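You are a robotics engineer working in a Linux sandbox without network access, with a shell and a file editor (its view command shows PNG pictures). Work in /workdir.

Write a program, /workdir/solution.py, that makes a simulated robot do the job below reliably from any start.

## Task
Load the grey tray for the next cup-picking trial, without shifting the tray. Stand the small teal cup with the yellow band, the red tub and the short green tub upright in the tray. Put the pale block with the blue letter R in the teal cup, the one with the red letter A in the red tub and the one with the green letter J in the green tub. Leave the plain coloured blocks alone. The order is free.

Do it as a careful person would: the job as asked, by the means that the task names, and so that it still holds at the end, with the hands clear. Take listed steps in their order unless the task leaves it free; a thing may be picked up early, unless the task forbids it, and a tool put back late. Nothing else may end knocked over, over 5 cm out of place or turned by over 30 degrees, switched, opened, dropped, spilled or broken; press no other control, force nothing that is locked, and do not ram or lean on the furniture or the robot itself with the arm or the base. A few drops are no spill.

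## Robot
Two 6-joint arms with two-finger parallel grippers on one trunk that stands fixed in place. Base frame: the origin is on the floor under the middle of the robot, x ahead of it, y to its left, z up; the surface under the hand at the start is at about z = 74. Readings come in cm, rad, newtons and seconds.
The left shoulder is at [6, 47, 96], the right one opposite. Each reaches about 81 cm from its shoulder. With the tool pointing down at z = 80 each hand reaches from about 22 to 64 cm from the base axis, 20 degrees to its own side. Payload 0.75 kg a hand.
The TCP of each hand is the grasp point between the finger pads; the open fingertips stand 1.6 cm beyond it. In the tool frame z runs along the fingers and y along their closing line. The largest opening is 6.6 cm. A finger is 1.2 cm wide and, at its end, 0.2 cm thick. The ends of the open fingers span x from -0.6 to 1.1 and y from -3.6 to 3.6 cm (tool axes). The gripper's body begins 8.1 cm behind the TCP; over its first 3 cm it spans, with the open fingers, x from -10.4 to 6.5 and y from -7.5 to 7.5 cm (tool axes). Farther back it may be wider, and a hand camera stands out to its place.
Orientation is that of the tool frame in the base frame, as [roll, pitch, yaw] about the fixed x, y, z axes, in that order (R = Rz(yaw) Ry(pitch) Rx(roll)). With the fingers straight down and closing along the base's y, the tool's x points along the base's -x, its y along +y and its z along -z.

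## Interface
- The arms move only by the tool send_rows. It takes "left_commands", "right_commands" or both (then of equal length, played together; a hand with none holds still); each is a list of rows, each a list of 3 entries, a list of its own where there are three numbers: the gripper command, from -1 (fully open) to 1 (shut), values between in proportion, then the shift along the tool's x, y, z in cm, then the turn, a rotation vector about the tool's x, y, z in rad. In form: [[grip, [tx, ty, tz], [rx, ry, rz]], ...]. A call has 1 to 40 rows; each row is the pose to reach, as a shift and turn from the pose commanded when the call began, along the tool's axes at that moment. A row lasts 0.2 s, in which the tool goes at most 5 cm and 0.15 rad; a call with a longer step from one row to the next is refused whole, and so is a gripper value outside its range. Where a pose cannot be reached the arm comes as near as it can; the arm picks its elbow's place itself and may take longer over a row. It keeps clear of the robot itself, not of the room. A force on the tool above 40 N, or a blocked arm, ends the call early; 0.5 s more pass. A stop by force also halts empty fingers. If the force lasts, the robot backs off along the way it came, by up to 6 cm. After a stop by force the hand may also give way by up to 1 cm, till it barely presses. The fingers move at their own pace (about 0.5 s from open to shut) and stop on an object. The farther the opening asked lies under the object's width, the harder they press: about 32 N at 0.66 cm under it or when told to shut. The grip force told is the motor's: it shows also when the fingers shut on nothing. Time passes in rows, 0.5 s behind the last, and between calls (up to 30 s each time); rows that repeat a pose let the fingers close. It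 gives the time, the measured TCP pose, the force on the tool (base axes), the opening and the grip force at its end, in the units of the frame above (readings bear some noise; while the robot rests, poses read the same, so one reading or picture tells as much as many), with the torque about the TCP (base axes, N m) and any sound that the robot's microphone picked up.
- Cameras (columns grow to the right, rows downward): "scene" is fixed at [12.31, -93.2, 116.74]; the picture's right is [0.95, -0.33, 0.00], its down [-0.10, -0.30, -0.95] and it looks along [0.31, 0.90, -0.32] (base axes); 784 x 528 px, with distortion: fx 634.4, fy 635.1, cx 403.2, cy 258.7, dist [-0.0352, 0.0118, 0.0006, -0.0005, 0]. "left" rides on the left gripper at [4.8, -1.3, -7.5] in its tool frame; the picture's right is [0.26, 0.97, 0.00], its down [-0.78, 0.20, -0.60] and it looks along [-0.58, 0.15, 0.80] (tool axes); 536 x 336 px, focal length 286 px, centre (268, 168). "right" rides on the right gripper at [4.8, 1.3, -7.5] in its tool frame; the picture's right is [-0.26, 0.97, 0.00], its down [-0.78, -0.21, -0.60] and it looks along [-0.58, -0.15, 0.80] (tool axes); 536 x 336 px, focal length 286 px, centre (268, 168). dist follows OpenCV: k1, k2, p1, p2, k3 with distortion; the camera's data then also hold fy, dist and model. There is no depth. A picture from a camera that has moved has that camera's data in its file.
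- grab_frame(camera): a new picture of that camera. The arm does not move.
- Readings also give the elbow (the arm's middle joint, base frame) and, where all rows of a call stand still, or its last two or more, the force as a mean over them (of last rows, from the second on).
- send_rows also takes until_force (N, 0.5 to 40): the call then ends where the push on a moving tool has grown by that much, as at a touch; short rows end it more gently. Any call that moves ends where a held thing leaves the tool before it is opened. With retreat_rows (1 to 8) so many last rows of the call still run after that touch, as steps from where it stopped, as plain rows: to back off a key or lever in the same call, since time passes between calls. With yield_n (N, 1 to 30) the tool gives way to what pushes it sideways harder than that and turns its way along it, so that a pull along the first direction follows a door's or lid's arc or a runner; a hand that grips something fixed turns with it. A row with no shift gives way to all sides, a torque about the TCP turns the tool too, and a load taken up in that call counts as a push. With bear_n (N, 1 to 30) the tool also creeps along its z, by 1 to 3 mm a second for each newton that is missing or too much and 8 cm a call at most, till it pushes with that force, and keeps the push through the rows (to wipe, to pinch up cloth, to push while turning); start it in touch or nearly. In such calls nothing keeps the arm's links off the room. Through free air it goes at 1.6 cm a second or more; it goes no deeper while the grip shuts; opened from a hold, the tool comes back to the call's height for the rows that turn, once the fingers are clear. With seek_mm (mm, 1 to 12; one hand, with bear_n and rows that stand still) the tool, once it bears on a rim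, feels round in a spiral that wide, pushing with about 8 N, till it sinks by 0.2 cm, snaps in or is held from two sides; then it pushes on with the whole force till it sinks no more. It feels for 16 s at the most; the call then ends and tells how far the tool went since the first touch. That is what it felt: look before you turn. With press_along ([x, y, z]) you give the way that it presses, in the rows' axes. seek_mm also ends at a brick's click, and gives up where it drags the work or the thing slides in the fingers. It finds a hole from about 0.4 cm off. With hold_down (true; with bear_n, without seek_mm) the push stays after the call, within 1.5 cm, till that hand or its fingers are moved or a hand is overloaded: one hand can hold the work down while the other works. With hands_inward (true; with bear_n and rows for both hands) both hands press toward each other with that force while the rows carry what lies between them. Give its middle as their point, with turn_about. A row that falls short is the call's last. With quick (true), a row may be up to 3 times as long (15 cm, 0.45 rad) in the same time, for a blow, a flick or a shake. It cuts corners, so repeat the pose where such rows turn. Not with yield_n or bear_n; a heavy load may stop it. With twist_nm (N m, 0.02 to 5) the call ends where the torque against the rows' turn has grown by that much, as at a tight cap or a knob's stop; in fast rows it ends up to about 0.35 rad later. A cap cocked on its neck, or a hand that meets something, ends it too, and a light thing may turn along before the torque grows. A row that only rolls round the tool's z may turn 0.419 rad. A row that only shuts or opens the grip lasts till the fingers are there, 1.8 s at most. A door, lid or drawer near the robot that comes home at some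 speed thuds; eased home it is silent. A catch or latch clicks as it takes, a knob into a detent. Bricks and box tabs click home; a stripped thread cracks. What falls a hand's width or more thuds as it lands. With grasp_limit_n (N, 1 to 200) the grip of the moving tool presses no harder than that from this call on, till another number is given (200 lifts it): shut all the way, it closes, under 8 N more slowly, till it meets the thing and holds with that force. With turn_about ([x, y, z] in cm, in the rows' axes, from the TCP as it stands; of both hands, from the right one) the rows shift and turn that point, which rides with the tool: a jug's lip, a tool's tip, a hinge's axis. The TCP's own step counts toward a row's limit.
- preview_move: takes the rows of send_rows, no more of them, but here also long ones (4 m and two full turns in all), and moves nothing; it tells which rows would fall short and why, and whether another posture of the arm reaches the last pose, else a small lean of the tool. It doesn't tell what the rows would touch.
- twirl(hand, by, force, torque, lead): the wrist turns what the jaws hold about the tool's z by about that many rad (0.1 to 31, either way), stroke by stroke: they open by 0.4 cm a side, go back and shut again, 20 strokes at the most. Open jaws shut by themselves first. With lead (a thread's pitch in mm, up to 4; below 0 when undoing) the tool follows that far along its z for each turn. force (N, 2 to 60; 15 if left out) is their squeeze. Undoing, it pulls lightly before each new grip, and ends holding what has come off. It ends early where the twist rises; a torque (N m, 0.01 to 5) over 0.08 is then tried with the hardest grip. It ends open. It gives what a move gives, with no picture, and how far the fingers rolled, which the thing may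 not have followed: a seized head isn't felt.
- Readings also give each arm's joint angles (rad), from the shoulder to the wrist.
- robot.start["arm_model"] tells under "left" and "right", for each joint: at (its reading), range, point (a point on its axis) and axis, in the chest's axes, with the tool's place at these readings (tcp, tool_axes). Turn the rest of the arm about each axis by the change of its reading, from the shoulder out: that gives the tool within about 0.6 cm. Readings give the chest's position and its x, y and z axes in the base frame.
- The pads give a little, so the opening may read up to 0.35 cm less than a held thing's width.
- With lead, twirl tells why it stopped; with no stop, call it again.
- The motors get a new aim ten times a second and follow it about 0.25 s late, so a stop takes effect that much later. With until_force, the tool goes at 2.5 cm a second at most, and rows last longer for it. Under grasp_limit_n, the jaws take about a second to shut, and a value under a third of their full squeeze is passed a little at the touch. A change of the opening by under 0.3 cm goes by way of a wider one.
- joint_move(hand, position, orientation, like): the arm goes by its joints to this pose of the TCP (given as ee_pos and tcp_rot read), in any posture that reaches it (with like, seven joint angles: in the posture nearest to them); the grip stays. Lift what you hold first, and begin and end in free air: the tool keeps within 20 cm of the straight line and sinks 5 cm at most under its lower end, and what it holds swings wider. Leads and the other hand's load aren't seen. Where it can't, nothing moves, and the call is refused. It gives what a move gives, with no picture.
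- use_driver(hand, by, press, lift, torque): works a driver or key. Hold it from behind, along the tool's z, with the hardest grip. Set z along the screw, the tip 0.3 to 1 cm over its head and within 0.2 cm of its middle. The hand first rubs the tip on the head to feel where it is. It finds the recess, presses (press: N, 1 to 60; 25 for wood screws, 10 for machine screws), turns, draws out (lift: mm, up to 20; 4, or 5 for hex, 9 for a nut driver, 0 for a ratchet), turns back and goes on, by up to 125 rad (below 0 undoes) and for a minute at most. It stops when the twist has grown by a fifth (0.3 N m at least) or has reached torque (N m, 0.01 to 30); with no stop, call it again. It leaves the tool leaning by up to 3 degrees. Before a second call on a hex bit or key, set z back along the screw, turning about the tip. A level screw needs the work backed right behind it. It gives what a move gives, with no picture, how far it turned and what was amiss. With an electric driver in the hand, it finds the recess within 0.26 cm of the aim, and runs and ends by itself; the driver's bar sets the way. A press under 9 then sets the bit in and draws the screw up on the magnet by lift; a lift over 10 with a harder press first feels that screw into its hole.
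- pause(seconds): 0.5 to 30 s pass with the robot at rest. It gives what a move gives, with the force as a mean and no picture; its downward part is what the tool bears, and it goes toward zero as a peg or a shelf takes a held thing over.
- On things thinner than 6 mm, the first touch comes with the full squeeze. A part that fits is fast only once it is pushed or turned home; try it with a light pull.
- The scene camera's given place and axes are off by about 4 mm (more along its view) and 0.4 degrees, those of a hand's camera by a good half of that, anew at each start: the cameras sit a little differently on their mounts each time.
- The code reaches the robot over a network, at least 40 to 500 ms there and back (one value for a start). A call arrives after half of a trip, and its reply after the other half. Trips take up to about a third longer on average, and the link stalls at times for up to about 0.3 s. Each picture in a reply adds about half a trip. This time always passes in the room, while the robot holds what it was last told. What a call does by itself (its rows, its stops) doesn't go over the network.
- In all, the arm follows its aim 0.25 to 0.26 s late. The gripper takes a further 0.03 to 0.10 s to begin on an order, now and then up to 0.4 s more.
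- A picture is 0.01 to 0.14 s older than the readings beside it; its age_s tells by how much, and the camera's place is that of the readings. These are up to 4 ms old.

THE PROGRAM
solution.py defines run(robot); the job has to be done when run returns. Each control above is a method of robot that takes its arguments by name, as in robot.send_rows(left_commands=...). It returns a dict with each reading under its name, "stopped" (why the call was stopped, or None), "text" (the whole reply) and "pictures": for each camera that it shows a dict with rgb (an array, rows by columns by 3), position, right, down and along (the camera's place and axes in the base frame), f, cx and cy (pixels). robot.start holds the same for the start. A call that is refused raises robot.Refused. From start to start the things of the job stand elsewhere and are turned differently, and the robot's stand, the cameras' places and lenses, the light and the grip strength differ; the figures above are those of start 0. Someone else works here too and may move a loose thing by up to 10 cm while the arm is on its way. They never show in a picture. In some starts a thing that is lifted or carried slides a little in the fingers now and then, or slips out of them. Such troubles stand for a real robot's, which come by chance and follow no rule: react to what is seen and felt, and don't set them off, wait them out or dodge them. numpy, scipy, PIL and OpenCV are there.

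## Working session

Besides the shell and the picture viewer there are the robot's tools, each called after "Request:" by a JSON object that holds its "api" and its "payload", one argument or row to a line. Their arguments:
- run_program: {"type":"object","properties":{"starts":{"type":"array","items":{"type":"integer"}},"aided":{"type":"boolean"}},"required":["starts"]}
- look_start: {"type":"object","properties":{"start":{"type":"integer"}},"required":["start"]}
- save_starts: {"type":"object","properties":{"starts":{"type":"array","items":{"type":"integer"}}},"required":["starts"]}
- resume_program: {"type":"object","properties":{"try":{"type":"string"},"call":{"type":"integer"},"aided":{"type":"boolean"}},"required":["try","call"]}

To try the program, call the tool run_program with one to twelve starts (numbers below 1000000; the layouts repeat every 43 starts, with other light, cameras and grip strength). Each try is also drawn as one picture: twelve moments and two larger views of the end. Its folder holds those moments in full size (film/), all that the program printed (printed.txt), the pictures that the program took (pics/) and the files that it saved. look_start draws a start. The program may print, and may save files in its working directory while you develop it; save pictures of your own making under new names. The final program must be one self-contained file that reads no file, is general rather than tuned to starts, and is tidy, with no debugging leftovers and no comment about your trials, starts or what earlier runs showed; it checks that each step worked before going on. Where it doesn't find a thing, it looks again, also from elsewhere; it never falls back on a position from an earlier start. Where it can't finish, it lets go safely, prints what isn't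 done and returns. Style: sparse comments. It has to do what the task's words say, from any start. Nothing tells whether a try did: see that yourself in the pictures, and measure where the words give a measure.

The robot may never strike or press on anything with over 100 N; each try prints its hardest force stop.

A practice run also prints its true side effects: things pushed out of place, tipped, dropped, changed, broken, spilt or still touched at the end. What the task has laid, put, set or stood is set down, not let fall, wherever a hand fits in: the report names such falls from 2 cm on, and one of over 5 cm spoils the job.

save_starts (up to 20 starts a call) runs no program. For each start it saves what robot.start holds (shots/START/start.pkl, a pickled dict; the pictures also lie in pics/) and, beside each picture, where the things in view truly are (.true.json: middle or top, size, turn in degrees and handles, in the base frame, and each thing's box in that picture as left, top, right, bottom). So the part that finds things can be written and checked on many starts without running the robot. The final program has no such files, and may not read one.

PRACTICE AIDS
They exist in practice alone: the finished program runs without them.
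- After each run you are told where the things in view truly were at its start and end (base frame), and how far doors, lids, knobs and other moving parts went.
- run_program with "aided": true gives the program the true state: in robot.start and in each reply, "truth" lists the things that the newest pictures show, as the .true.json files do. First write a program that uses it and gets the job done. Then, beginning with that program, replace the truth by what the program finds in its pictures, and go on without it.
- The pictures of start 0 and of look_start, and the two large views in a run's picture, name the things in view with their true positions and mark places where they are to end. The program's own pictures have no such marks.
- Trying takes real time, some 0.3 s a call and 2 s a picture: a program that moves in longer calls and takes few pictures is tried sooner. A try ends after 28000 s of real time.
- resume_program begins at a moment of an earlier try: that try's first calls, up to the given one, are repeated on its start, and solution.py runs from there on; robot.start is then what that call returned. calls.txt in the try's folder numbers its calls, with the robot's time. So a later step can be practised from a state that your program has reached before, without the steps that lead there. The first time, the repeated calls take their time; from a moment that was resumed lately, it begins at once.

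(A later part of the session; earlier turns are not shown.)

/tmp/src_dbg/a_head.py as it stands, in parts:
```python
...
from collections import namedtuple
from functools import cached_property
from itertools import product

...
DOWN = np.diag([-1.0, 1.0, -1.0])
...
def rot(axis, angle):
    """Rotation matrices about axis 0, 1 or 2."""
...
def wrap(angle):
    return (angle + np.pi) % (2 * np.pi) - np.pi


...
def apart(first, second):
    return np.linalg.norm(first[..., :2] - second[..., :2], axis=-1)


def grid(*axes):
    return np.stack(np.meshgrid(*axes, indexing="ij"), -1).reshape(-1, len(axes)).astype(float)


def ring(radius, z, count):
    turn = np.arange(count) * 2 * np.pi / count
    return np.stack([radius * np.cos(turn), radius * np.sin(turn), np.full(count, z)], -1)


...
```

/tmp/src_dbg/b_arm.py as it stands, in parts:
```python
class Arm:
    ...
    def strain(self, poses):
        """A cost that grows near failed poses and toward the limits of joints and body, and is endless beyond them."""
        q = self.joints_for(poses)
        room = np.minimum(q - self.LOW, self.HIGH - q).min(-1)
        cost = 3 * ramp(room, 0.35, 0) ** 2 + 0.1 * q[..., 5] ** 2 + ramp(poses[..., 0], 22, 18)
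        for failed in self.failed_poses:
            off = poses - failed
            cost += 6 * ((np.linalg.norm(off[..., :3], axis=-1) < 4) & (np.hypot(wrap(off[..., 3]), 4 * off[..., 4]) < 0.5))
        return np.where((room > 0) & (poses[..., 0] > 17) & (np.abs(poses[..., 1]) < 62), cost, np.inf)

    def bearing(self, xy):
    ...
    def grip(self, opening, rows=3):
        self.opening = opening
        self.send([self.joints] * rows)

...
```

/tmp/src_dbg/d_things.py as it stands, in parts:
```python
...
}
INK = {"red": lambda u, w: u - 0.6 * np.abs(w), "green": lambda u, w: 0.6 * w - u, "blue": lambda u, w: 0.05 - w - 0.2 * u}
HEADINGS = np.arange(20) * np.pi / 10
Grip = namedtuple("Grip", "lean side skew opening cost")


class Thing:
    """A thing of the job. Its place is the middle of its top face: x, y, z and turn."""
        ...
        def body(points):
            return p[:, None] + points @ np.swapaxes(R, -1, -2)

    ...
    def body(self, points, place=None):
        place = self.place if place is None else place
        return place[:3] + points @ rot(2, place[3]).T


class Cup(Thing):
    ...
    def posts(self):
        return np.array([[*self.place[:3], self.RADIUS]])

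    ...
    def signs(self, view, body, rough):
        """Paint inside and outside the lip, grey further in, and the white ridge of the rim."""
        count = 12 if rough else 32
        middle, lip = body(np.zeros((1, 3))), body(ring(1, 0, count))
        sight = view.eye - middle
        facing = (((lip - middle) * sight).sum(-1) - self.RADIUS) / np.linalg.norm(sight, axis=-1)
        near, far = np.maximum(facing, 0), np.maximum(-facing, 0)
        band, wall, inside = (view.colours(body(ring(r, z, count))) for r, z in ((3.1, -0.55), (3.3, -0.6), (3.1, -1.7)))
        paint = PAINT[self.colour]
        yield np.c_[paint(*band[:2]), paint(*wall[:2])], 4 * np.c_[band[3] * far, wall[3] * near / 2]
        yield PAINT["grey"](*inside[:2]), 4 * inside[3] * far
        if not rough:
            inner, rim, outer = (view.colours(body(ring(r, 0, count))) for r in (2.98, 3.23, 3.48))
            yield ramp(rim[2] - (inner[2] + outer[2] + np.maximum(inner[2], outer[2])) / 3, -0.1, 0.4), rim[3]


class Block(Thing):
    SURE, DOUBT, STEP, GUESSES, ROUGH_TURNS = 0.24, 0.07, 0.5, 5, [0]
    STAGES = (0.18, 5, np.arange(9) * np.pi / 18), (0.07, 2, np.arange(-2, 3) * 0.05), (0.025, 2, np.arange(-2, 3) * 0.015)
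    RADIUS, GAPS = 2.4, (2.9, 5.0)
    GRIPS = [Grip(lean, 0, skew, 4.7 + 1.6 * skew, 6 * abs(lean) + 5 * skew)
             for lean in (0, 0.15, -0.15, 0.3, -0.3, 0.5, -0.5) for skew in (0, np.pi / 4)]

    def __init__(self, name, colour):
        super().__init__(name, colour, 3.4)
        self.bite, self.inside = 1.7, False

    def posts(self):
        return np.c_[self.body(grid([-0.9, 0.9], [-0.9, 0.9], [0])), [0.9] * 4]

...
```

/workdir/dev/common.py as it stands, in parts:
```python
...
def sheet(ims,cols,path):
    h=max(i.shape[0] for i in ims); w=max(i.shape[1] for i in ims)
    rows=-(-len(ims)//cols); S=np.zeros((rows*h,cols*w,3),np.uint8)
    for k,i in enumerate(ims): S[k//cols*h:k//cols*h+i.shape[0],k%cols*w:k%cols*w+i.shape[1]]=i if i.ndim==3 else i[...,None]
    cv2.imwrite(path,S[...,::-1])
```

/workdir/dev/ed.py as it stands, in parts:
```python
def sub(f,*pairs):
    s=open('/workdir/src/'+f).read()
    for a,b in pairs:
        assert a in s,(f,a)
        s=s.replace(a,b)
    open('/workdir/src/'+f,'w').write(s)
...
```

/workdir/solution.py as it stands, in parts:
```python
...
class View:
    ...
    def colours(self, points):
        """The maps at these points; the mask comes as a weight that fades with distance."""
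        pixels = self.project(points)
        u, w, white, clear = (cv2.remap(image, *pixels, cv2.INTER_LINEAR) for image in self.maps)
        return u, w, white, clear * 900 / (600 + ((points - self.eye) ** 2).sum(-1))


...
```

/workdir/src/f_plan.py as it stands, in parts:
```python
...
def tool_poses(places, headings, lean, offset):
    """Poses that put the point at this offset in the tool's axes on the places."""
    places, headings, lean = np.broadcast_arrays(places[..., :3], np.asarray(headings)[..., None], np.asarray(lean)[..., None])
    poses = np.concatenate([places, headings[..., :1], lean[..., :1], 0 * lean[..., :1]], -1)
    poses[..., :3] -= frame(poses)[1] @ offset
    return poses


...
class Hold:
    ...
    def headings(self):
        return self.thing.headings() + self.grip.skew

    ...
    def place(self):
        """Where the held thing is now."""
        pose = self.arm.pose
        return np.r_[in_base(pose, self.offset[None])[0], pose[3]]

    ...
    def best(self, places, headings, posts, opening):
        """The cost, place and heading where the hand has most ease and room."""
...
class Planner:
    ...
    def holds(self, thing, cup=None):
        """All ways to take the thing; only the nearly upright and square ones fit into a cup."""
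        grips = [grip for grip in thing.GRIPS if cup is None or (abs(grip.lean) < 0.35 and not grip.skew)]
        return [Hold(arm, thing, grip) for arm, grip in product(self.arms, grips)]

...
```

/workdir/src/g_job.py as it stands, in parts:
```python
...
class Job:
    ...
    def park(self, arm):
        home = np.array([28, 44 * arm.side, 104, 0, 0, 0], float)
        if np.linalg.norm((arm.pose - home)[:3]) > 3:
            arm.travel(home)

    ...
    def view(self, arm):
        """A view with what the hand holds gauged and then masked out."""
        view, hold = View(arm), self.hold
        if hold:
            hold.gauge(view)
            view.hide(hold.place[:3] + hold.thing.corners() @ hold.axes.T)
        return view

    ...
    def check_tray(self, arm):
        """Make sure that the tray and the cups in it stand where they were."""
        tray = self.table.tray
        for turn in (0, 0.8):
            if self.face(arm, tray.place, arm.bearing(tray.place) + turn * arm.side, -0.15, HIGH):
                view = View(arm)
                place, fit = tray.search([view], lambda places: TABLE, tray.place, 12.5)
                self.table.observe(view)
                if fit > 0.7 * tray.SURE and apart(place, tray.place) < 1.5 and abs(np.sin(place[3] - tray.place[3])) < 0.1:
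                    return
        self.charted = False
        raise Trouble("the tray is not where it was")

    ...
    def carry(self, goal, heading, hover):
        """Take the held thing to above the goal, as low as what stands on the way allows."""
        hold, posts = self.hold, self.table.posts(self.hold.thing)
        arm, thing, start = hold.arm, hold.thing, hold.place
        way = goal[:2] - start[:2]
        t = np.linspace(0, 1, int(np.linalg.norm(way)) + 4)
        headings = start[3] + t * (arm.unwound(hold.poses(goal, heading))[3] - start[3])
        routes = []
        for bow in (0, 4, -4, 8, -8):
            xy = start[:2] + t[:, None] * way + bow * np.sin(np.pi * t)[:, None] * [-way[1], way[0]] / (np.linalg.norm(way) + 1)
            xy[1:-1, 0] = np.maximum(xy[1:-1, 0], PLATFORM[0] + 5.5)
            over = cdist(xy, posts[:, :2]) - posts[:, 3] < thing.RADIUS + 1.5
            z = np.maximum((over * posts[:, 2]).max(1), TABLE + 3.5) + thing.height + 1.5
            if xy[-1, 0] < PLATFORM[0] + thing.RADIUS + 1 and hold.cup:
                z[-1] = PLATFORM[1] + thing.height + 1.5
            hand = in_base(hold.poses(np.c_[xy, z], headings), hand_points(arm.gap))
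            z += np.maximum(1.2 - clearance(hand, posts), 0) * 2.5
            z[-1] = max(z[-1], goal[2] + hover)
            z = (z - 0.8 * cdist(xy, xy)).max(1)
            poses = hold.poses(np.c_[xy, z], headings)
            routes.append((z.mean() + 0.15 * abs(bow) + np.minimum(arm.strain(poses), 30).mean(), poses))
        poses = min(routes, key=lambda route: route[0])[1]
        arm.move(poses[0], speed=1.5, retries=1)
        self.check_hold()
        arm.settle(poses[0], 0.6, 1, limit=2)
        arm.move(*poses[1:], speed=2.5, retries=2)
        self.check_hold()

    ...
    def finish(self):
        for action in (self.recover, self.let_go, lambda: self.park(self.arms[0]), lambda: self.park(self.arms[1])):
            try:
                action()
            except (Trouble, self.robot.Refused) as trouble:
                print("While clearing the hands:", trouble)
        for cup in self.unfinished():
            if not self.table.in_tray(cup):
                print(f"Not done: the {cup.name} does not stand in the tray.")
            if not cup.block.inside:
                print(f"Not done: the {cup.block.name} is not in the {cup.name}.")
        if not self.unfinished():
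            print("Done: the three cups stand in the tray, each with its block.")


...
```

```bash
cd /workdir; cat src/e_table.py src/f_plan.py; awk 'length>120{print FILENAME": "FNR": "length}' src/*.py; cat dev/build.sh dev/common.py dev/ed.py
```

```text
class Table:
    """What is known of the things on the table."""

    def __init__(self):
        self.tray = Tray("grey tray", "grey", 3.5)
        self.cups = [Cup("red tub", "red", 8.1, Block("block A", "red")),
                     Cup("teal cup", "teal", 8.1, Block("block R", "blue")),
                     Cup("green tub", "green", 5.6, Block("block J", "green"))]
        self.clutter, self.bare = np.zeros((0, 4)), np.zeros((0, 2))

    def things(self):
        """The cups and blocks that stand by themselves."""
        return self.cups + [cup.block for cup in self.cups if not cup.block.inside]

    def floor(self, places):
        return TABLE + 0.3 * self.tray.contains(places)

    def posts(self, *ignored):
        """All obstacles as upright cylinders: x, y, top, radius."""
        known = [thing for thing in [self.tray] + self.things() if thing.place is not None and thing not in ignored]
        return np.concatenate([self.clutter] + [thing.posts() for thing in known])

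    def in_tray(self, cup):
        return cup.place is not None and bool(self.tray.contains(cup.place, 4.2))

    def shun(self, place):
        self.clutter = np.r_[self.clutter, [[*place[:2], TABLE, 0.5]]]

    def chart(self, views):
        """Find everything anew in a round of views."""
        place, fit = self.tray.search(views, lambda places: TABLE)
        if fit < self.tray.SURE:
            raise Trouble("the tray was not found")
        self.tray.place = place
        for thing in self.things():
            place, fit = thing.search(views, self.floor)
            thing.place = place if fit > 0.6 * thing.SURE else None
        self.carve(views)

    def carve(self, views):
        """Whatever hides the wood in every view, and is no thing of the job, counts as clutter."""
        xs, ys = (np.arange(*span) for span in WORK_AREA.T)
        levels = TABLE + np.array([0, 1.5, 3, 4.5, 6.5, 8.5, 11])
        wood, seen = np.zeros((2, len(levels), len(xs), len(ys)), bool)
        for view, (k, z) in product(views, enumerate(levels)):
            u, w, white, weight = view.colours(plane(xs, ys, z))
            seen[k] |= weight > 0.15
            wood[k] |= (weight > 0.15) & (PAINT["wood"](u, w) > 0.6) & (white > 3.9)
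        top = np.zeros(wood[0].shape, np.uint8)
        cv2.fillConvexPoly(top, cv2.convexHull(np.argwhere(ndimage.binary_erosion(wood[0]))[:, ::-1]), 1)
        cells, known = plane(xs, ys, 0)[..., :2], self.tray.contains(plane(xs, ys, 0), -2.0)
        for thing in self.things():
            if thing.place is not None:
                known |= np.linalg.norm(cells - thing.place[:2], axis=-1) < thing.RADIUS + 2
        solid = np.cumprod(seen & ~wood, axis=0).sum(0) * (top & ~known)
        taken = ndimage.binary_opening(solid > 1, np.ones((2, 2)))
        heights = levels[np.minimum(solid[taken], len(levels) - 1)]
        self.clutter = np.c_[cells[taken], heights, np.full(len(heights), 0.7)]
        self.bare = cells[::2, ::2][ndimage.binary_erosion(top & (seen[0] | known), iterations=5)[::2, ::2]]

    def observe(self, view, wanted=None, held=None):
        """Take in what the view shows. Returns whether the wanted thing was seen."""
        found = False
        for thing in self.things():
            if thing is held:
                continue
            place, fit = thing.search([view], self.floor, thing.place, 12)
            if fit and thing.share_seen(view, place) < 0.3:
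                fit = 0.0
            if thing is wanted:
                found = fit > thing.SURE
                thing.place = place if found else thing.place
            elif fit > 1.8 * thing.SURE and (thing.place is None or apart(place, thing.place) > 2):
                thing.place = place
            if thing is wanted and thing in self.cups and fit > 0.45 and held is None:
                filled = thing.shows_block(view)
                if filled == (not thing.block.inside):
                    thing.block.inside, thing.block.place = filled, None
        return found


def clearance(points, posts):
    """The least distance of each set of points from the posts and from the robot's platform."""
    least = np.maximum(points[..., 0] - PLATFORM[0], points[..., 2] - PLATFORM[1]).min(-1)
    for k, group in enumerate(points):
        near = posts[apart(posts, group.mean(0)) < 20]
        if len(near):
            aside = cdist(group[:, :2], near[:, :2]) - near[:, 3]
            least[k] = min(least[k], np.maximum(aside, group[:, 2:] - near[:, 2]).min())
    return least


def hand_points(opening):
    """Points on the outside of the fingers, the gripper's body and its camera, in the tool's axes."""
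    points = [grid([-10.4, -5, 0, 6.5], [-7.5, -2.5, 2.5, 7.5], [-8.1]), grid([3.5, 6.5], [-3, 0, 3], [-6])]
    for rise in (0, 1, 2, 3.5, 5.4, 7.5):
        x, y = min(0.6 + 0.39 * rise, 2.7), opening / 2 + min(0.3 + 0.45 * rise, 2.9)
        points.append(grid([-x, 0, x], [-y, y], [1.6 - rise]))
    return np.concatenate(points)


def tool_poses(places, headings, lean, offset):
    """Poses that put the point at this offset in the tool's axes on the places."""
    places, headings, lean = np.broadcast_arrays(places[..., :3], np.asarray(headings)[..., None], np.asarray(lean)[..., None])
    poses = np.concatenate([places, headings[..., :1], lean[..., :1], 0 * lean[..., :1]], -1)
    poses[..., :3] -= frame(poses)[1] @ offset
    return poses


def in_base(poses, points):
    p, R = frame(poses)
    return p[..., None, :] + points @ np.swapaxes(R, -1, -2)


def vantage(arm, place, heading, lean, offset):
    """The reachable pose nearest to this heading and lean that has the place at that offset in the tool's axes."""
    turns, leans = grid(np.arange(-9, 10) * 0.3, np.arange(-2, 5) * 0.15).T
    poses = tool_poses(place, heading + turns, np.minimum(lean + leans, 0.7), offset)
    poses[:, 2] = np.maximum(poses[:, 2], LOOK_Z)
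    cost = arm.strain(poses) + np.abs(turns) + 3 * np.abs(leans)
    return poses[cost.argmin()] if np.isfinite(cost.min()) else None


class Hold:
    """A way for one arm to take a thing: a block across its faces, a cup by its wall."""

    def __init__(self, arm, thing, grip):
        self.arm, self.thing, self.grip, self.lean = arm, thing, grip, grip.lean
        up = frame([0, 0, 0, 0, grip.lean, 0])[1][2]
        self.offset = np.array([0.3, grip.side, 1.6 - thing.bite / 2 / np.cos(grip.lean)]) + up * thing.bite / 2
        self.pick = self.put = self.goal = self.cup = None

    def headings(self):
        return self.thing.headings() + self.grip.skew

    def poses(self, places, headings):
        return tool_poses(places, headings, self.lean, self.offset)

    @property
    def place(self):
        """Where the held thing is now."""
        pose = self.arm.pose
        return np.r_[in_base(pose, self.offset[None])[0], pose[3]]

    @property
    def axes(self):
        return frame(self.arm.pose)[1] @ DOWN @ rot(1, self.lean) @ rot(2, -self.grip.skew)

    def gauge(self, view):
        """Find how far the thing has slid down between the pads."""
        p, R = frame(self.arm.pose)
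        offsets = self.offset + grid([0], np.arange(-4, 5) * 0.07, np.arange(-26, 8) * 0.07) @ (DOWN @ rot(1, self.lean)).T
        fits = self.thing.fit([view], p + offsets @ R.T, self.axes)
        if fits.max() > self.thing.SURE:
            self.offset = offsets[fits.argmax()]

    def strain(self, places, headings=HEADINGS):
        """For each place and heading, the cost of reaching it and of lifting from it."""
        poses = self.poses(places[:, None], headings)
        return (self.arm.strain(poses) + self.arm.strain(poses + 6 * UP) + self.grip.cost) / 2

    def best(self, places, headings, posts, opening):
        """The cost, place and heading where the hand has most ease and room."""
        cost = self.strain(places, headings).ravel()
        order = np.argsort(cost)[:60]
        k, turn = np.divmod(order, len(headings))
        room = clearance(in_base(self.poses(places[k], headings[turn]), hand_points(opening)), posts)
        cost = cost[order] + 2 * ramp(room, 1.6, 0.3) + np.where(room > -0.8, 20 * np.maximum(0.3 - room, 0), np.inf)
        return cost.min(), places[k[cost.argmin()]], headings[turn[cost.argmin()]]


class Planner:
    def __init__(self, arms, table):
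        self.arms, self.table = arms, table

    def holds(self, thing, cup=None):
        """All ways to take the thing; only the nearly upright and square ones fit into a cup."""
        grips = [grip for grip in thing.GRIPS if cup is None or (abs(grip.lean) < 0.35 and not grip.skew)]
        return [Hold(arm, thing, grip) for arm, grip in product(self.arms, grips)]

    def spots(self, thing, xy, room=1.3):
        """Those of these spots where the thing can stand with room around it."""
        places = np.c_[xy, self.table.floor(xy) + thing.height, np.zeros(len(xy))]
        posts = self.table.posts(thing)
        return places[(cdist(xy, posts[:, :2]) - posts[:, 3]).min(1) > thing.RADIUS + room]

    def move(self, thing, goals, cup=None):
        """The cost and hold of the best way to bring the thing to one of the goals."""
        best = np.inf, None
        posts = self.table.posts(thing, cup)
        for hold in self.holds(thing, cup) if len(goals) else ():
            first, _, hold.pick = hold.best(thing.place[None], hold.headings(), self.table.posts(thing), hold.grip.opening)
            if first < best[0]:
                second, hold.goal, hold.put = hold.best(goals, HEADINGS, posts, 3.8 if cup else hold.grip.opening)
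                hold.cup = cup
                if first + second < best[0]:
                    best = first + second, hold
        return best

    def effort(self, thing, starts, goals, cup=None):
        """The strain of moving the thing from each start to each goal, obstacles aside."""
        costs = [hold.strain(starts).min(1)[:, None] + hold.strain(goals).min(1) for hold in self.holds(thing, cup)]
        return np.minimum(np.min(costs, axis=0), 10)

    def direct(self, cup):
        """The block goes in while the cup stands within easy reach; then the cup goes to the tray."""
        if not cup.block.inside:
            return self.move(cup.block, cup.mouth()[None], cup)
        plan = self.move(cup, self.spots(cup, self.table.tray.slots()))
        return plan if plan[0] < 2 * EASY else self.move(cup, self.spots(cup, self.table.tray.slots(4)))

    def relay(self, thing, cup):
        """Move the cup or its block to a free spot from where it is easier to go on."""
        tray, block, here = self.table.tray, cup.block, thing.place
        bare = self.table.bare[~tray.contains(self.table.bare) & (self.table.bare[:, 0] > PLATFORM[0] + 9)]
        spots = self.spots(thing, np.r_[bare, tray.slots()] if thing is cup else bare)
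        spots = spots[apart(spots, here) > 4]
        if not len(spots) or thing.relays > 2:
            return np.inf, None
        cost = 2 * self.effort(thing, here[None], spots)[0] + 0.03 * apart(spots, here)
        if thing is block:
            cost += self.effort(block, spots, cup.mouth()[None], cup)[:, 0]
        else:
            cost += self.effort(cup, spots, self.spots(cup, tray.slots())).min(1, initial=10) - tray.contains(spots)
            cost += 0 if block.inside else self.effort(block, block.place[None], spots, cup)[0]
        first, hold = self.move(thing, spots[np.argsort(cost)[:3]])
        if hold is None:
            return np.inf, None
        thing.place = np.r_[hold.goal[:3], hold.put - hold.grip.skew]
        rest = 0 if block.inside and self.table.in_tray(cup) else self.direct(cup)[0]
        thing.place = here
        return first + min(rest, 8) + 2 + 6 * thing.relays, hold

    def way_back(self, hold):
        """A free spot for the held thing, near to where it came from, and the heading there."""
        origin = hold.thing.place
        spots = self.spots(hold.thing, np.r_[[origin[:2]], self.table.bare])
        spots = spots[np.argsort(apart(spots, origin))]
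        for count in (1, 12, len(spots)) if len(spots) else ():
            cost, goal, heading = hold.best(spots[:count], HEADINGS, self.table.posts(hold.thing), hold.grip.opening)
            if cost < 2 * EASY:
                return goal, heading
        return origin, hold.pick

    def next_move(self, cup):
        plans = [self.direct(cup)]
        if plans[0][0] > EASY:
            plans += [self.relay(thing, cup) for thing in ([cup] if cup.block.inside else [cup, cup.block])]
        return min(plans, key=lambda plan: plan[0])
src/b_arm.py: 64: 124
src/d_things.py: 9: 123
src/d_things.py: 106: 121
src/d_things.py: 117: 123
src/f_plan.py: 12: 127
src/f_plan.py: 60: 123
src/f_plan.py: 100: 123
src/g_job.py: 93: 124
src/g_job.py: 130: 128
#!/bin/bash
# build.sh [extra file]: joins the parts into ../solution.py
cd /workdir/src; cat [a-y]_*.py "$@" > ../solution.py
import numpy as np, cv2, pickle, json
from scipy.spatial.transform import Rotation as Rot
def camR(p): 
    R=np.array([p['right'],p['down'],p['along']],float).T
    u,s,vt=np.linalg.svd(R); return u@vt
def proj(p,X,R=None,t=None):
    R=camR(p) if R is None else R; t=np.array(p['position']) if t is None else t
    c=(np.asarray(X,float)-t)@R
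    x=c[...,0]/c[...,2]; y=c[...,1]/c[...,2]
    if p.get('dist') is not None:
        k1,k2,p1,p2,k3=p['dist']; r2=x*x+y*y; s=1+k1*r2+k2*r2*r2+k3*r2**3
        x,y=x*s+2*p1*x*y+p2*(r2+2*x*x), y*s+p1*(r2+2*y*y)+2*p2*x*y
    uv=np.stack([p['f']*x+p['cx'],p.get('fy',p['f'])*y+p['cy']],-1)
    uv[c[...,2]<1]=np.nan
    return uv
def outlines(th):
    out=[]
    for t in th:
        if 'centre' not in t or 'size' not in t: continue
        c=np.array(t['centre']); s=np.array(t['size']); a=np.radians(t['yaw'])
        if 'tub' in t['name'] or 'cup' in t['name']:
            u=np.linspace(0,2*np.pi,40)
            for z in (-1,1): out.append(c+np.stack([np.cos(u)*s[0]/2,np.sin(u)*s[0]/2,0*u+z*s[2]/2],1))
        elif 'block' in t['name'] or 'tray' in t['name']:
            Rz=Rot.from_euler('z',a).as_matrix()
            for z in (-1,1):
                q=np.array([[1,1,z],[1,-1,z],[-1,-1,z],[-1,1,z],[1,1,z]])*s/2
                q=np.concatenate([np.linspace(q[i],q[i+1],8) for i in range(4)])
                out.append(c+q@Rz.T)
    return out
def draw(im,p,curves,col=(255,0,255),R=None,t=None,sc=1):
    for X in curves:
        uv=proj(p,X,R,t)
        for a,b in zip(uv[:-1],uv[1:]):
            if np.isfinite(a).all() and np.isfinite(b).all() and abs(a).max()<3000 and abs(b).max()<3000:
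                cv2.line(im,tuple((a*sc*16).astype(int)),tuple((b*sc*16).astype(int)),col,1,cv2.LINE_AA,4)
    return im
def sheet(ims,cols,path):
    h=max(i.shape[0] for i in ims); w=max(i.shape[1] for i in ims)
    rows=-(-len(ims)//cols); S=np.zeros((rows*h,cols*w,3),np.uint8)
    for k,i in enumerate(ims): S[k//cols*h:k//cols*h+i.shape[0],k%cols*w:k%cols*w+i.shape[1]]=i if i.ndim==3 else i[...,None]
    cv2.imwrite(path,S[...,::-1])
def sub(f,*pairs):
    s=open('/workdir/src/'+f).read()
    for a,b in pairs:
        assert a in s,(f,a)
        s=s.replace(a,b)
    open('/workdir/src/'+f,'w').write(s)
def between(f,a,b,new):
    s=open('/workdir/src/'+f).read(); i=s.index(a); j=s.index(b,i) if b else len(s)
    open('/workdir/src/'+f,'w').write(s[:i]+new+s[j:])
```

```bash
cd /workdir/dev; cat > /tmp/t.py <<'EOF'
from ed import *
sub('b_arm.py',("""            off = poses - failed
            cost += 6 * ((np.linalg.norm(off[..., :3], axis=-1) < 4) & (np.hypot(wrap(off[..., 3]), 4 * off[..., 4]) < 0.5))
""","""            off = poses - failed
            turned = np.hypot(wrap(off[..., 3]), 4 * off[..., 4])
            cost += 6 * ((np.linalg.norm(off[..., :3], axis=-1) < 4) & (turned < 0.5))
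"""))
sub('d_things.py',("""INK = {"red": lambda u, w: u - 0.6 * np.abs(w), "green": lambda u, w: 0.6 * w - u, "blue": lambda u, w: 0.05 - w - 0.2 * u}
""","""INK = {
    "red": lambda u, w: u - 0.6 * np.abs(w),
    "green": lambda u, w: 0.6 * w - u,
    "blue": lambda u, w: 0.05 - w - 0.2 * u,
}
"""),
("""        band, wall, inside = (view.colours(body(ring(r, z, count))) for r, z in ((3.1, -0.55), (3.3, -0.6), (3.1, -1.7)))
""","""        rings = (3.1, -0.55), (3.3, -0.6), (3.1, -1.7)
        band, wall, inside = (view.colours(body(ring(r, z, count))) for r, z in rings)
"""),
("""    STAGES = (0.18, 5, np.arange(9) * np.pi / 18), (0.07, 2, np.arange(-2, 3) * 0.05), (0.025, 2, np.arange(-2, 3) * 0.015)
""","""    STAGES = ((0.18, 5, np.arange(9) * np.pi / 18), (0.07, 2, np.arange(-2, 3) * 0.05),
              (0.025, 2, np.arange(-2, 3) * 0.015))
"""))
sub('f_plan.py',("""    places, headings, lean = np.broadcast_arrays(places[..., :3], np.asarray(headings)[..., None], np.asarray(lean)[..., None])
    poses = np.concatenate([places, headings[..., :1], lean[..., :1], 0 * lean[..., :1]], -1)
""","""    poses = np.stack(np.broadcast_arrays(places[..., 0], places[..., 1], places[..., 2], headings, lean, 0.0), -1)
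"""),
("""        offsets = self.offset + grid([0], np.arange(-4, 5) * 0.07, np.arange(-26, 8) * 0.07) @ (DOWN @ rot(1, self.lean)).T
""","""        slides = 0.07 * grid([0], np.arange(-4, 5), np.arange(-26, 8))
        offsets = self.offset + slides @ (DOWN @ rot(1, self.lean)).T
"""),
("""        posts = self.table.posts(thing, cup)
        for hold in self.holds(thing, cup) if len(goals) else ():
            first, _, hold.pick = hold.best(thing.place[None], hold.headings(), self.table.posts(thing), hold.grip.opening)
            if first < best[0]:
                second, hold.goal, hold.put = hold.best(goals, HEADINGS, posts, 3.8 if cup else hold.grip.opening)
""","""        at_start, at_goal = self.table.posts(thing), self.table.posts(thing, cup)
        for hold in self.holds(thing, cup) if len(goals) else ():
            first, _, hold.pick = hold.best(thing.place[None], hold.headings(), at_start, hold.grip.opening)
            if first < best[0]:
                second, hold.goal, hold.put = hold.best(goals, HEADINGS, at_goal, 3.8 if cup else hold.grip.opening)
"""))
sub('g_job.py',("""                if fit > 0.7 * tray.SURE and apart(place, tray.place) < 1.5 and abs(np.sin(place[3] - tray.place[3])) < 0.1:
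                    return
""","""                if fit > 0.7 * tray.SURE and apart(place, tray.place) < 1.5:
                    if abs(np.sin(place[3] - tray.place[3])) < 0.1:
                        return
"""),
("""        for bow in (0, 4, -4, 8, -8):
            xy = start[:2] + t[:, None] * way + bow * np.sin(np.pi * t)[:, None] * [-way[1], way[0]] / (np.linalg.norm(way) + 1)
""","""        aside = np.outer(np.sin(np.pi * t), [-way[1], way[0]]) / (np.linalg.norm(way) + 1)
        for bow in (0, 4, -4, 8, -8):
            xy = start[:2] + np.outer(t, way) + bow * aside
"""),
("""        for action in (self.recover, self.let_go, lambda: self.park(self.arms[0]), lambda: self.park(self.arms[1])):
""","""        for action in [self.recover, self.let_go] + [partial(self.park, arm) for arm in self.arms]:
"""))
sub('a_head.py',("from functools import cached_property\n","from functools import cached_property, partial\n"))
EOF
cp /workdir/solution.py /tmp/sol_before.py; PYTHONPATH=/workdir/dev python /tmp/t.py && ./build.sh && cd /workdir && awk 'length>120{print FILENAME": "FNR": "length}' solution.py; python - <<'EOF'
import sys; sys.path[:0]=['/workdir','/tmp']
import solution as n, sol_before as o, numpy as np
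r=np.random.default_rng(0)
for pl,h,l in [(r.random(4),0.3,0.2),(r.random(4),r.random(7),r.random(7)),(r.random((5,1,4)),r.random(20),0.1),(r.random((9,3)),r.random(9),0),(r.random(4),np.float64(.3),0)]:
    a=n.tool_poses(pl,h,l,np.array([1,2,3.])); b=o.tool_poses(pl,h,l,np.array([1,2,3.])); print(a.shape,np.abs(a-b).max())
EOF
rm -rf /workdir/__pycache__
```

```text
(6,) 0.0
(7, 6) 0.0
(5, 20, 6) 0.0
(9, 6) 0.0
(6,) 0.0
```

Request:
{"api": "run_program", "payload": {
  "starts": [43,46,52,60]
}}

```text
start 43: the program ran to its end; ended at 271 s after 150 calls; force stops 0; side effects: none; picture: runs/023_start43/film.png
truly, at the start (base frame, cm): green bean tub middle [36.1, -44.3, 76.8], turned 100.0 degrees; grey tray top [47.0, -16.0, 74.3], turned -90.0 degrees; letter block middle [24.5, -20.1, 75.7], turned 170.0 degrees; small cup middle [49.0, -37.1, 78.0], turned 24.0 degrees; letter block middle [31.6, -17.1, 75.7], turned 102.0 degrees; red tomato tub middle [41.3, 6.4, 78.0], turned -179.0 degrees; letter block middle [25.9, 10.2, 75.7], turned 136.0 degrees; grey tray middle [47.0, -16.0, 75.7], turned -90.0 degrees; yellow wooden block middle [58.0, 9.0, 76.0], turned -76.0 degrees; foam windscreen middle [67.0, -31.7, 77.7], turned -26.0 degrees; blue wooden block middle [53.0, 20.0, 76.0], turned -93.0 degrees
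truly, at the end (base frame, cm): green bean tub middle [41.0, -24.1, 77.2], turned 135.0 degrees; grey tray top [47.0, -16.0, 74.3], turned -90.0 degrees; letter block middle [41.1, -24.1, 76.6], turned 38.0 degrees; small cup middle [52.3, -24.3, 78.4], turned 42.0 degrees; letter block middle [52.2, -24.5, 76.6], turned -71.0 degrees; red tomato tub middle [52.5, -7.3, 78.4], turned -178.0 degrees; letter block middle [52.6, -7.5, 76.6], turned 128.0 degrees; green wooden block middle [47.0, 30.0, 76.0], turned -59.0 degrees; grey tray middle [47.0, -16.0, 75.7], turned -90.0 degrees
truly, parts that move: microphone mute button slides from 0 (shut) to 2 (open) mm: -0 at the start, -0 to -0 on the way, -0 at the end
Done: the three cups stand in the tray, each with its block.

start 46: the program ran to its end; ended at 293 s after 162 calls; force stops 0; side effects: none; picture: runs/023_start46/film.png
truly, at the start (base frame, cm): green bean tub middle [45.5, -35.7, 76.8], turned -74.0 degrees; grey tray top [57.0, -11.0, 74.3], turned -90.0 degrees; letter block middle [27.9, -15.1, 75.7], turned -140.0 degrees; small cup middle [62.6, -33.5, 78.0], turned 63.0 degrees; letter block middle [26.6, -25.4, 75.7], turned 1.0 degrees; red tomato tub middle [48.6, 20.9, 78.0], turned 77.0 degrees; letter block middle [32.1, -1.9, 75.7], turned -164.0 degrees; grey tray middle [57.0, -11.0, 75.7], turned -90.0 degrees; yellow wooden block middle [68.0, 14.0, 76.0], turned -76.0 degrees; blue wooden block middle [63.0, 25.0, 76.0], turned -93.0 degrees
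truly, at the end (base frame, cm): green bean tub middle [51.8, -11.2, 77.2], turned -19.0 degrees; grey tray top [57.0, -11.0, 74.3], turned -90.0 degrees; letter block middle [51.7, -11.3, 76.6], turned -108.0 degrees; small cup middle [51.5, -19.4, 78.4], turned 82.0 degrees; red tomato tub middle [51.1, -2.1, 78.4], turned 8.0 degrees; letter block middle [50.8, -2.4, 76.6], turned 170.0 degrees
truly, parts that move: yellow pole clamp slides from -547 (shut) to 514 (open) mm: -0 at the start, -0 to -0 on the way, -0 at the end; microphone mute button slides from 0 (shut) to 2 (open) mm: -0 at the start, -0 to -0 on the way, -0 at the end
Done: the three cups stand in the tray, each with its block.

start 52: the program ran to its end; ended at 272 s after 153 calls; force stops 0; side effects: none; picture: runs/023_start52/film.png
truly, at the start (base frame, cm): green bean tub middle [27.3, -38.0, 76.8], turned 1.0 degrees; grey tray top [52.3, -6.6, 74.3], turned 0.0 degrees; letter block middle [23.3, -7.4, 75.7], turned -62.0 degrees; small cup middle [53.3, -35.0, 78.0], turned 133.0 degrees; letter block middle [25.0, -21.6, 75.7], turned 103.0 degrees; red tomato tub middle [42.2, 12.5, 78.0], turned 68.0 degrees; letter block middle [29.2, 4.0, 75.7], turned -53.0 degrees; grey tray middle [52.3, -6.6, 75.7], turned 0.0 degrees
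truly, at the end (base frame, cm): green bean tub middle [52.5, -12.1, 77.2], turned -38.0 degrees; grey tray top [52.3, -6.6, 74.3], turned 0.0 degrees; letter block middle [52.4, -12.2, 76.6], turned -108.0 degrees; small cup middle [43.8, -12.2, 78.4], turned 168.0 degrees; red tomato tub middle [44.0, -1.6, 78.4], turned 87.0 degrees; letter block middle [43.9, -1.5, 76.6], turned -19.0 degrees; green wooden block middle [52.0, 35.0, 76.0], turned -59.0 degrees
truly, parts that move: microphone mute button slides from 0 (shut) to 2 (open) mm: -0 at the start, -0 to -0 on the way, -0 at the end
Trying again: the block J is not where it was
Done: the three cups stand in the tray, each with its block.

start 60: the program ran to its end; ended at 303 s after 155 calls; force stops 0; side effects: none; picture: runs/023_start60/film.png
truly, at the start (base frame, cm): green bean tub middle [42.1, -35.8, 76.8], turned 8.0 degrees; grey tray top [51.4, -15.8, 74.3], turned -169.0 degrees; letter block middle [39.8, 3.9, 75.7], turned -167.0 degrees; small cup middle [48.5, -48.0, 78.0], turned -144.0 degrees; letter block middle [26.1, -20.4, 75.7], turned -10.0 degrees; red tomato tub middle [47.4, 25.2, 78.0], turned 66.0 degrees; letter block middle [30.1, 13.8, 75.7], turned 139.0 degrees; grey tray middle [51.4, -15.8, 75.7], turned -169.0 degrees; blue wooden block middle [63.0, 25.0, 76.0], turned -93.0 degrees; yellow wooden block middle [68.0, 14.0, 76.0], turned -76.0 degrees; green wooden block middle [57.0, 35.0, 76.0], turned -59.0 degrees
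truly, at the end (base frame, cm): green bean tub middle [43.9, -22.7, 77.2], turned 8.0 degrees; grey tray top [51.4, -15.8, 74.3], turned -169.0 degrees; small cup middle [52.2, -21.2, 78.4], turned -109.0 degrees; letter block middle [52.2, -21.3, 76.6], turned -145.0 degrees; red tomato tub middle [41.6, -11.8, 78.4], turned -31.0 degrees; letter block middle [41.2, -12.0, 76.6], turned 62.0 degrees; green wooden block middle [57.0, 35.0, 76.0], turned -59.0 degrees
truly, parts that move: microphone mute button slides from 0 (shut) to 2 (open) mm: -0 at the start, -0 to -0 on the way, -0 at the end
Done: the three cups stand in the tray, each with its block.
```

```bash
cd /workdir; ls runs/023_start43 runs/023_start43/pics | head -80; cat > dev/ends.py <<'EOF'
import sys,glob,cv2,numpy as np
from common import sheet
run=sys.argv[1]; want=sys.argv[2:]
ims=[]
for d in sorted(glob.glob(f'/workdir/runs/{run}_start*'),key=lambda s:int(s.split('start')[-1])):
    s=d.split('start')[-1]
    if want and s not in want: continue
    fs=sorted(glob.glob(d+'/pics/*.png'))[-3:]
    for f in fs:
        im=cv2.imread(f)[...,::-1][20:320,118:418].copy()
        cv2.putText(im,s,(4,20),0,0.7,(255,255,0),2); ims.append(im)
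sheet(ims,6,'/workdir/dev/pics/ends.png')
EOF
cd dev; python ends.py 023
```

```text
runs/023_start43:
calls.txt
film
film.png
pics
printed.txt
solution.py

runs/023_start43/pics:
000_left.json
000_left.png
000_right.json
000_right.png
000_scene.json
000_scene.png
003_left.json
003_left.png
006_left.json
006_left.png
008_left.json
008_left.png
011_left.json
011_left.png
013_left.json
013_left.png
016_left.json
016_left.png
018_left.json
018_left.png
022_right.json
022_right.png
024_right.json
024_right.png
027_right.json
027_right.png
029_right.json
029_right.png
032_right.json
032_right.png
034_right.json
034_right.png
037_right.json
037_right.png
041_left.json
041_left.png
044_left.json
044_left.png
050_left.json
050_left.png
055_left.json
055_left.png
062_left.json
062_left.png
066_right.json
066_right.png
068_right.json
068_right.png
070_right.json
070_right.png
078_right.json
078_right.png
086_right.json
086_right.png
089_right.json
089_right.png
091_right.json
091_right.png
099_right.json
099_right.png
104_right.json
104_right.png
110_right.json
110_right.png
112_right.json
112_right.png
115_right.json
115_right.png
117_right.json
117_right.png
123_right.json
```

View /workdir/dev/pics/ends.png

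```text
The path /workdir/dev/pics/ends.png does not exist. Please provide a valid path.
```

View /workdir/runs/023_start46/film.png

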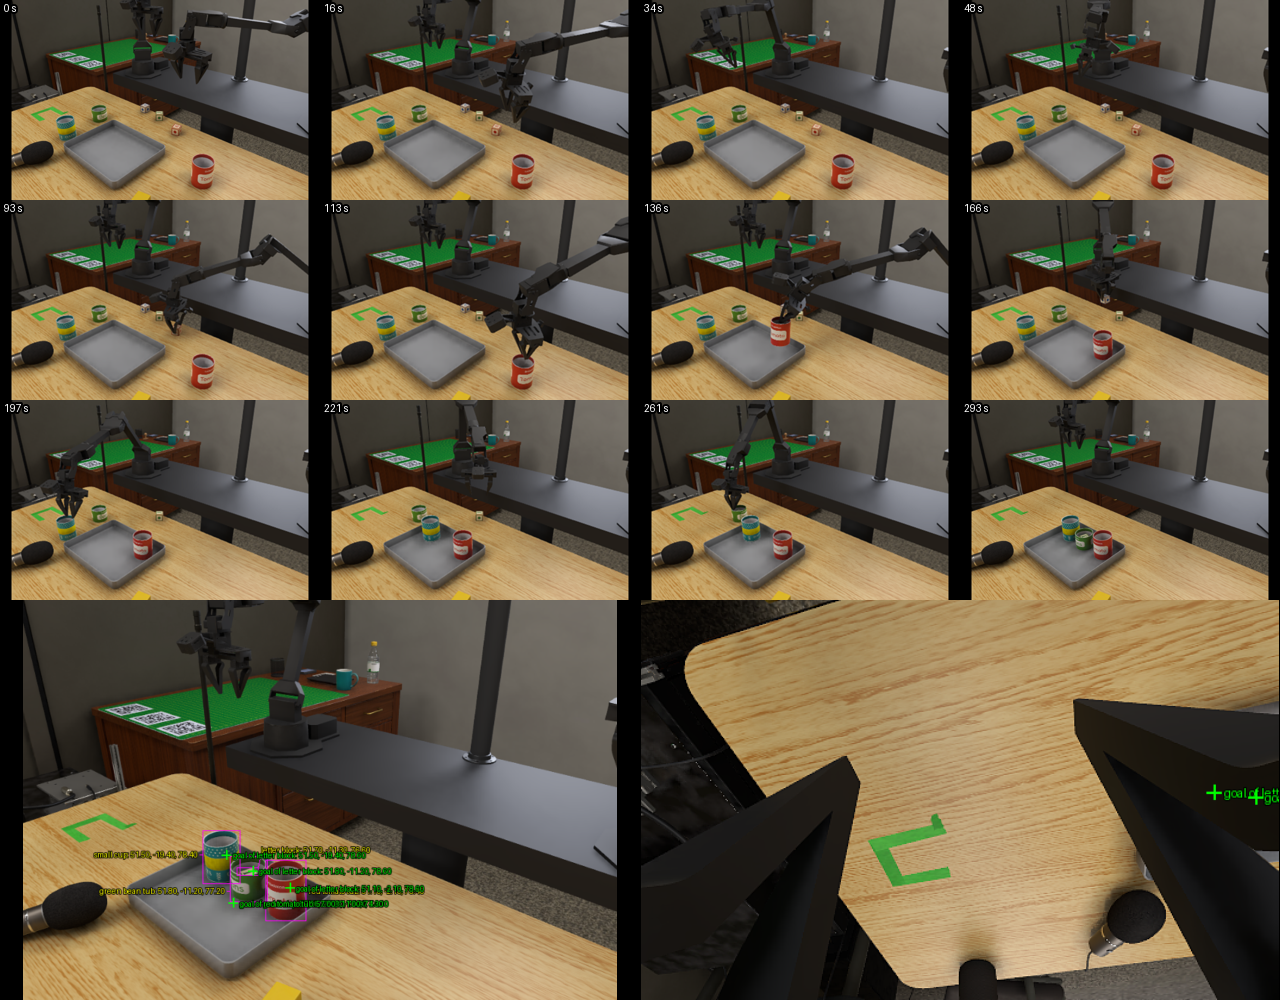

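```bash
cd /workdir; ls; ls -d dev/pics pics 2>&1; sed -i 's#/workdir/dev/pics/ends.png#/workdir/pics/ends.png#' dev/ends.py; mkdir -p pics; cd dev; python ends.py 023; ls -la ../pics/ends.png
```

```text
dev
pics
runs
shots
solution.py
src
start0
ls: cannot access 'dev/pics': No such file or directory
pics
-rw-r--r-- 1 agent agent 1657311 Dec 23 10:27 ../pics/ends.png
```

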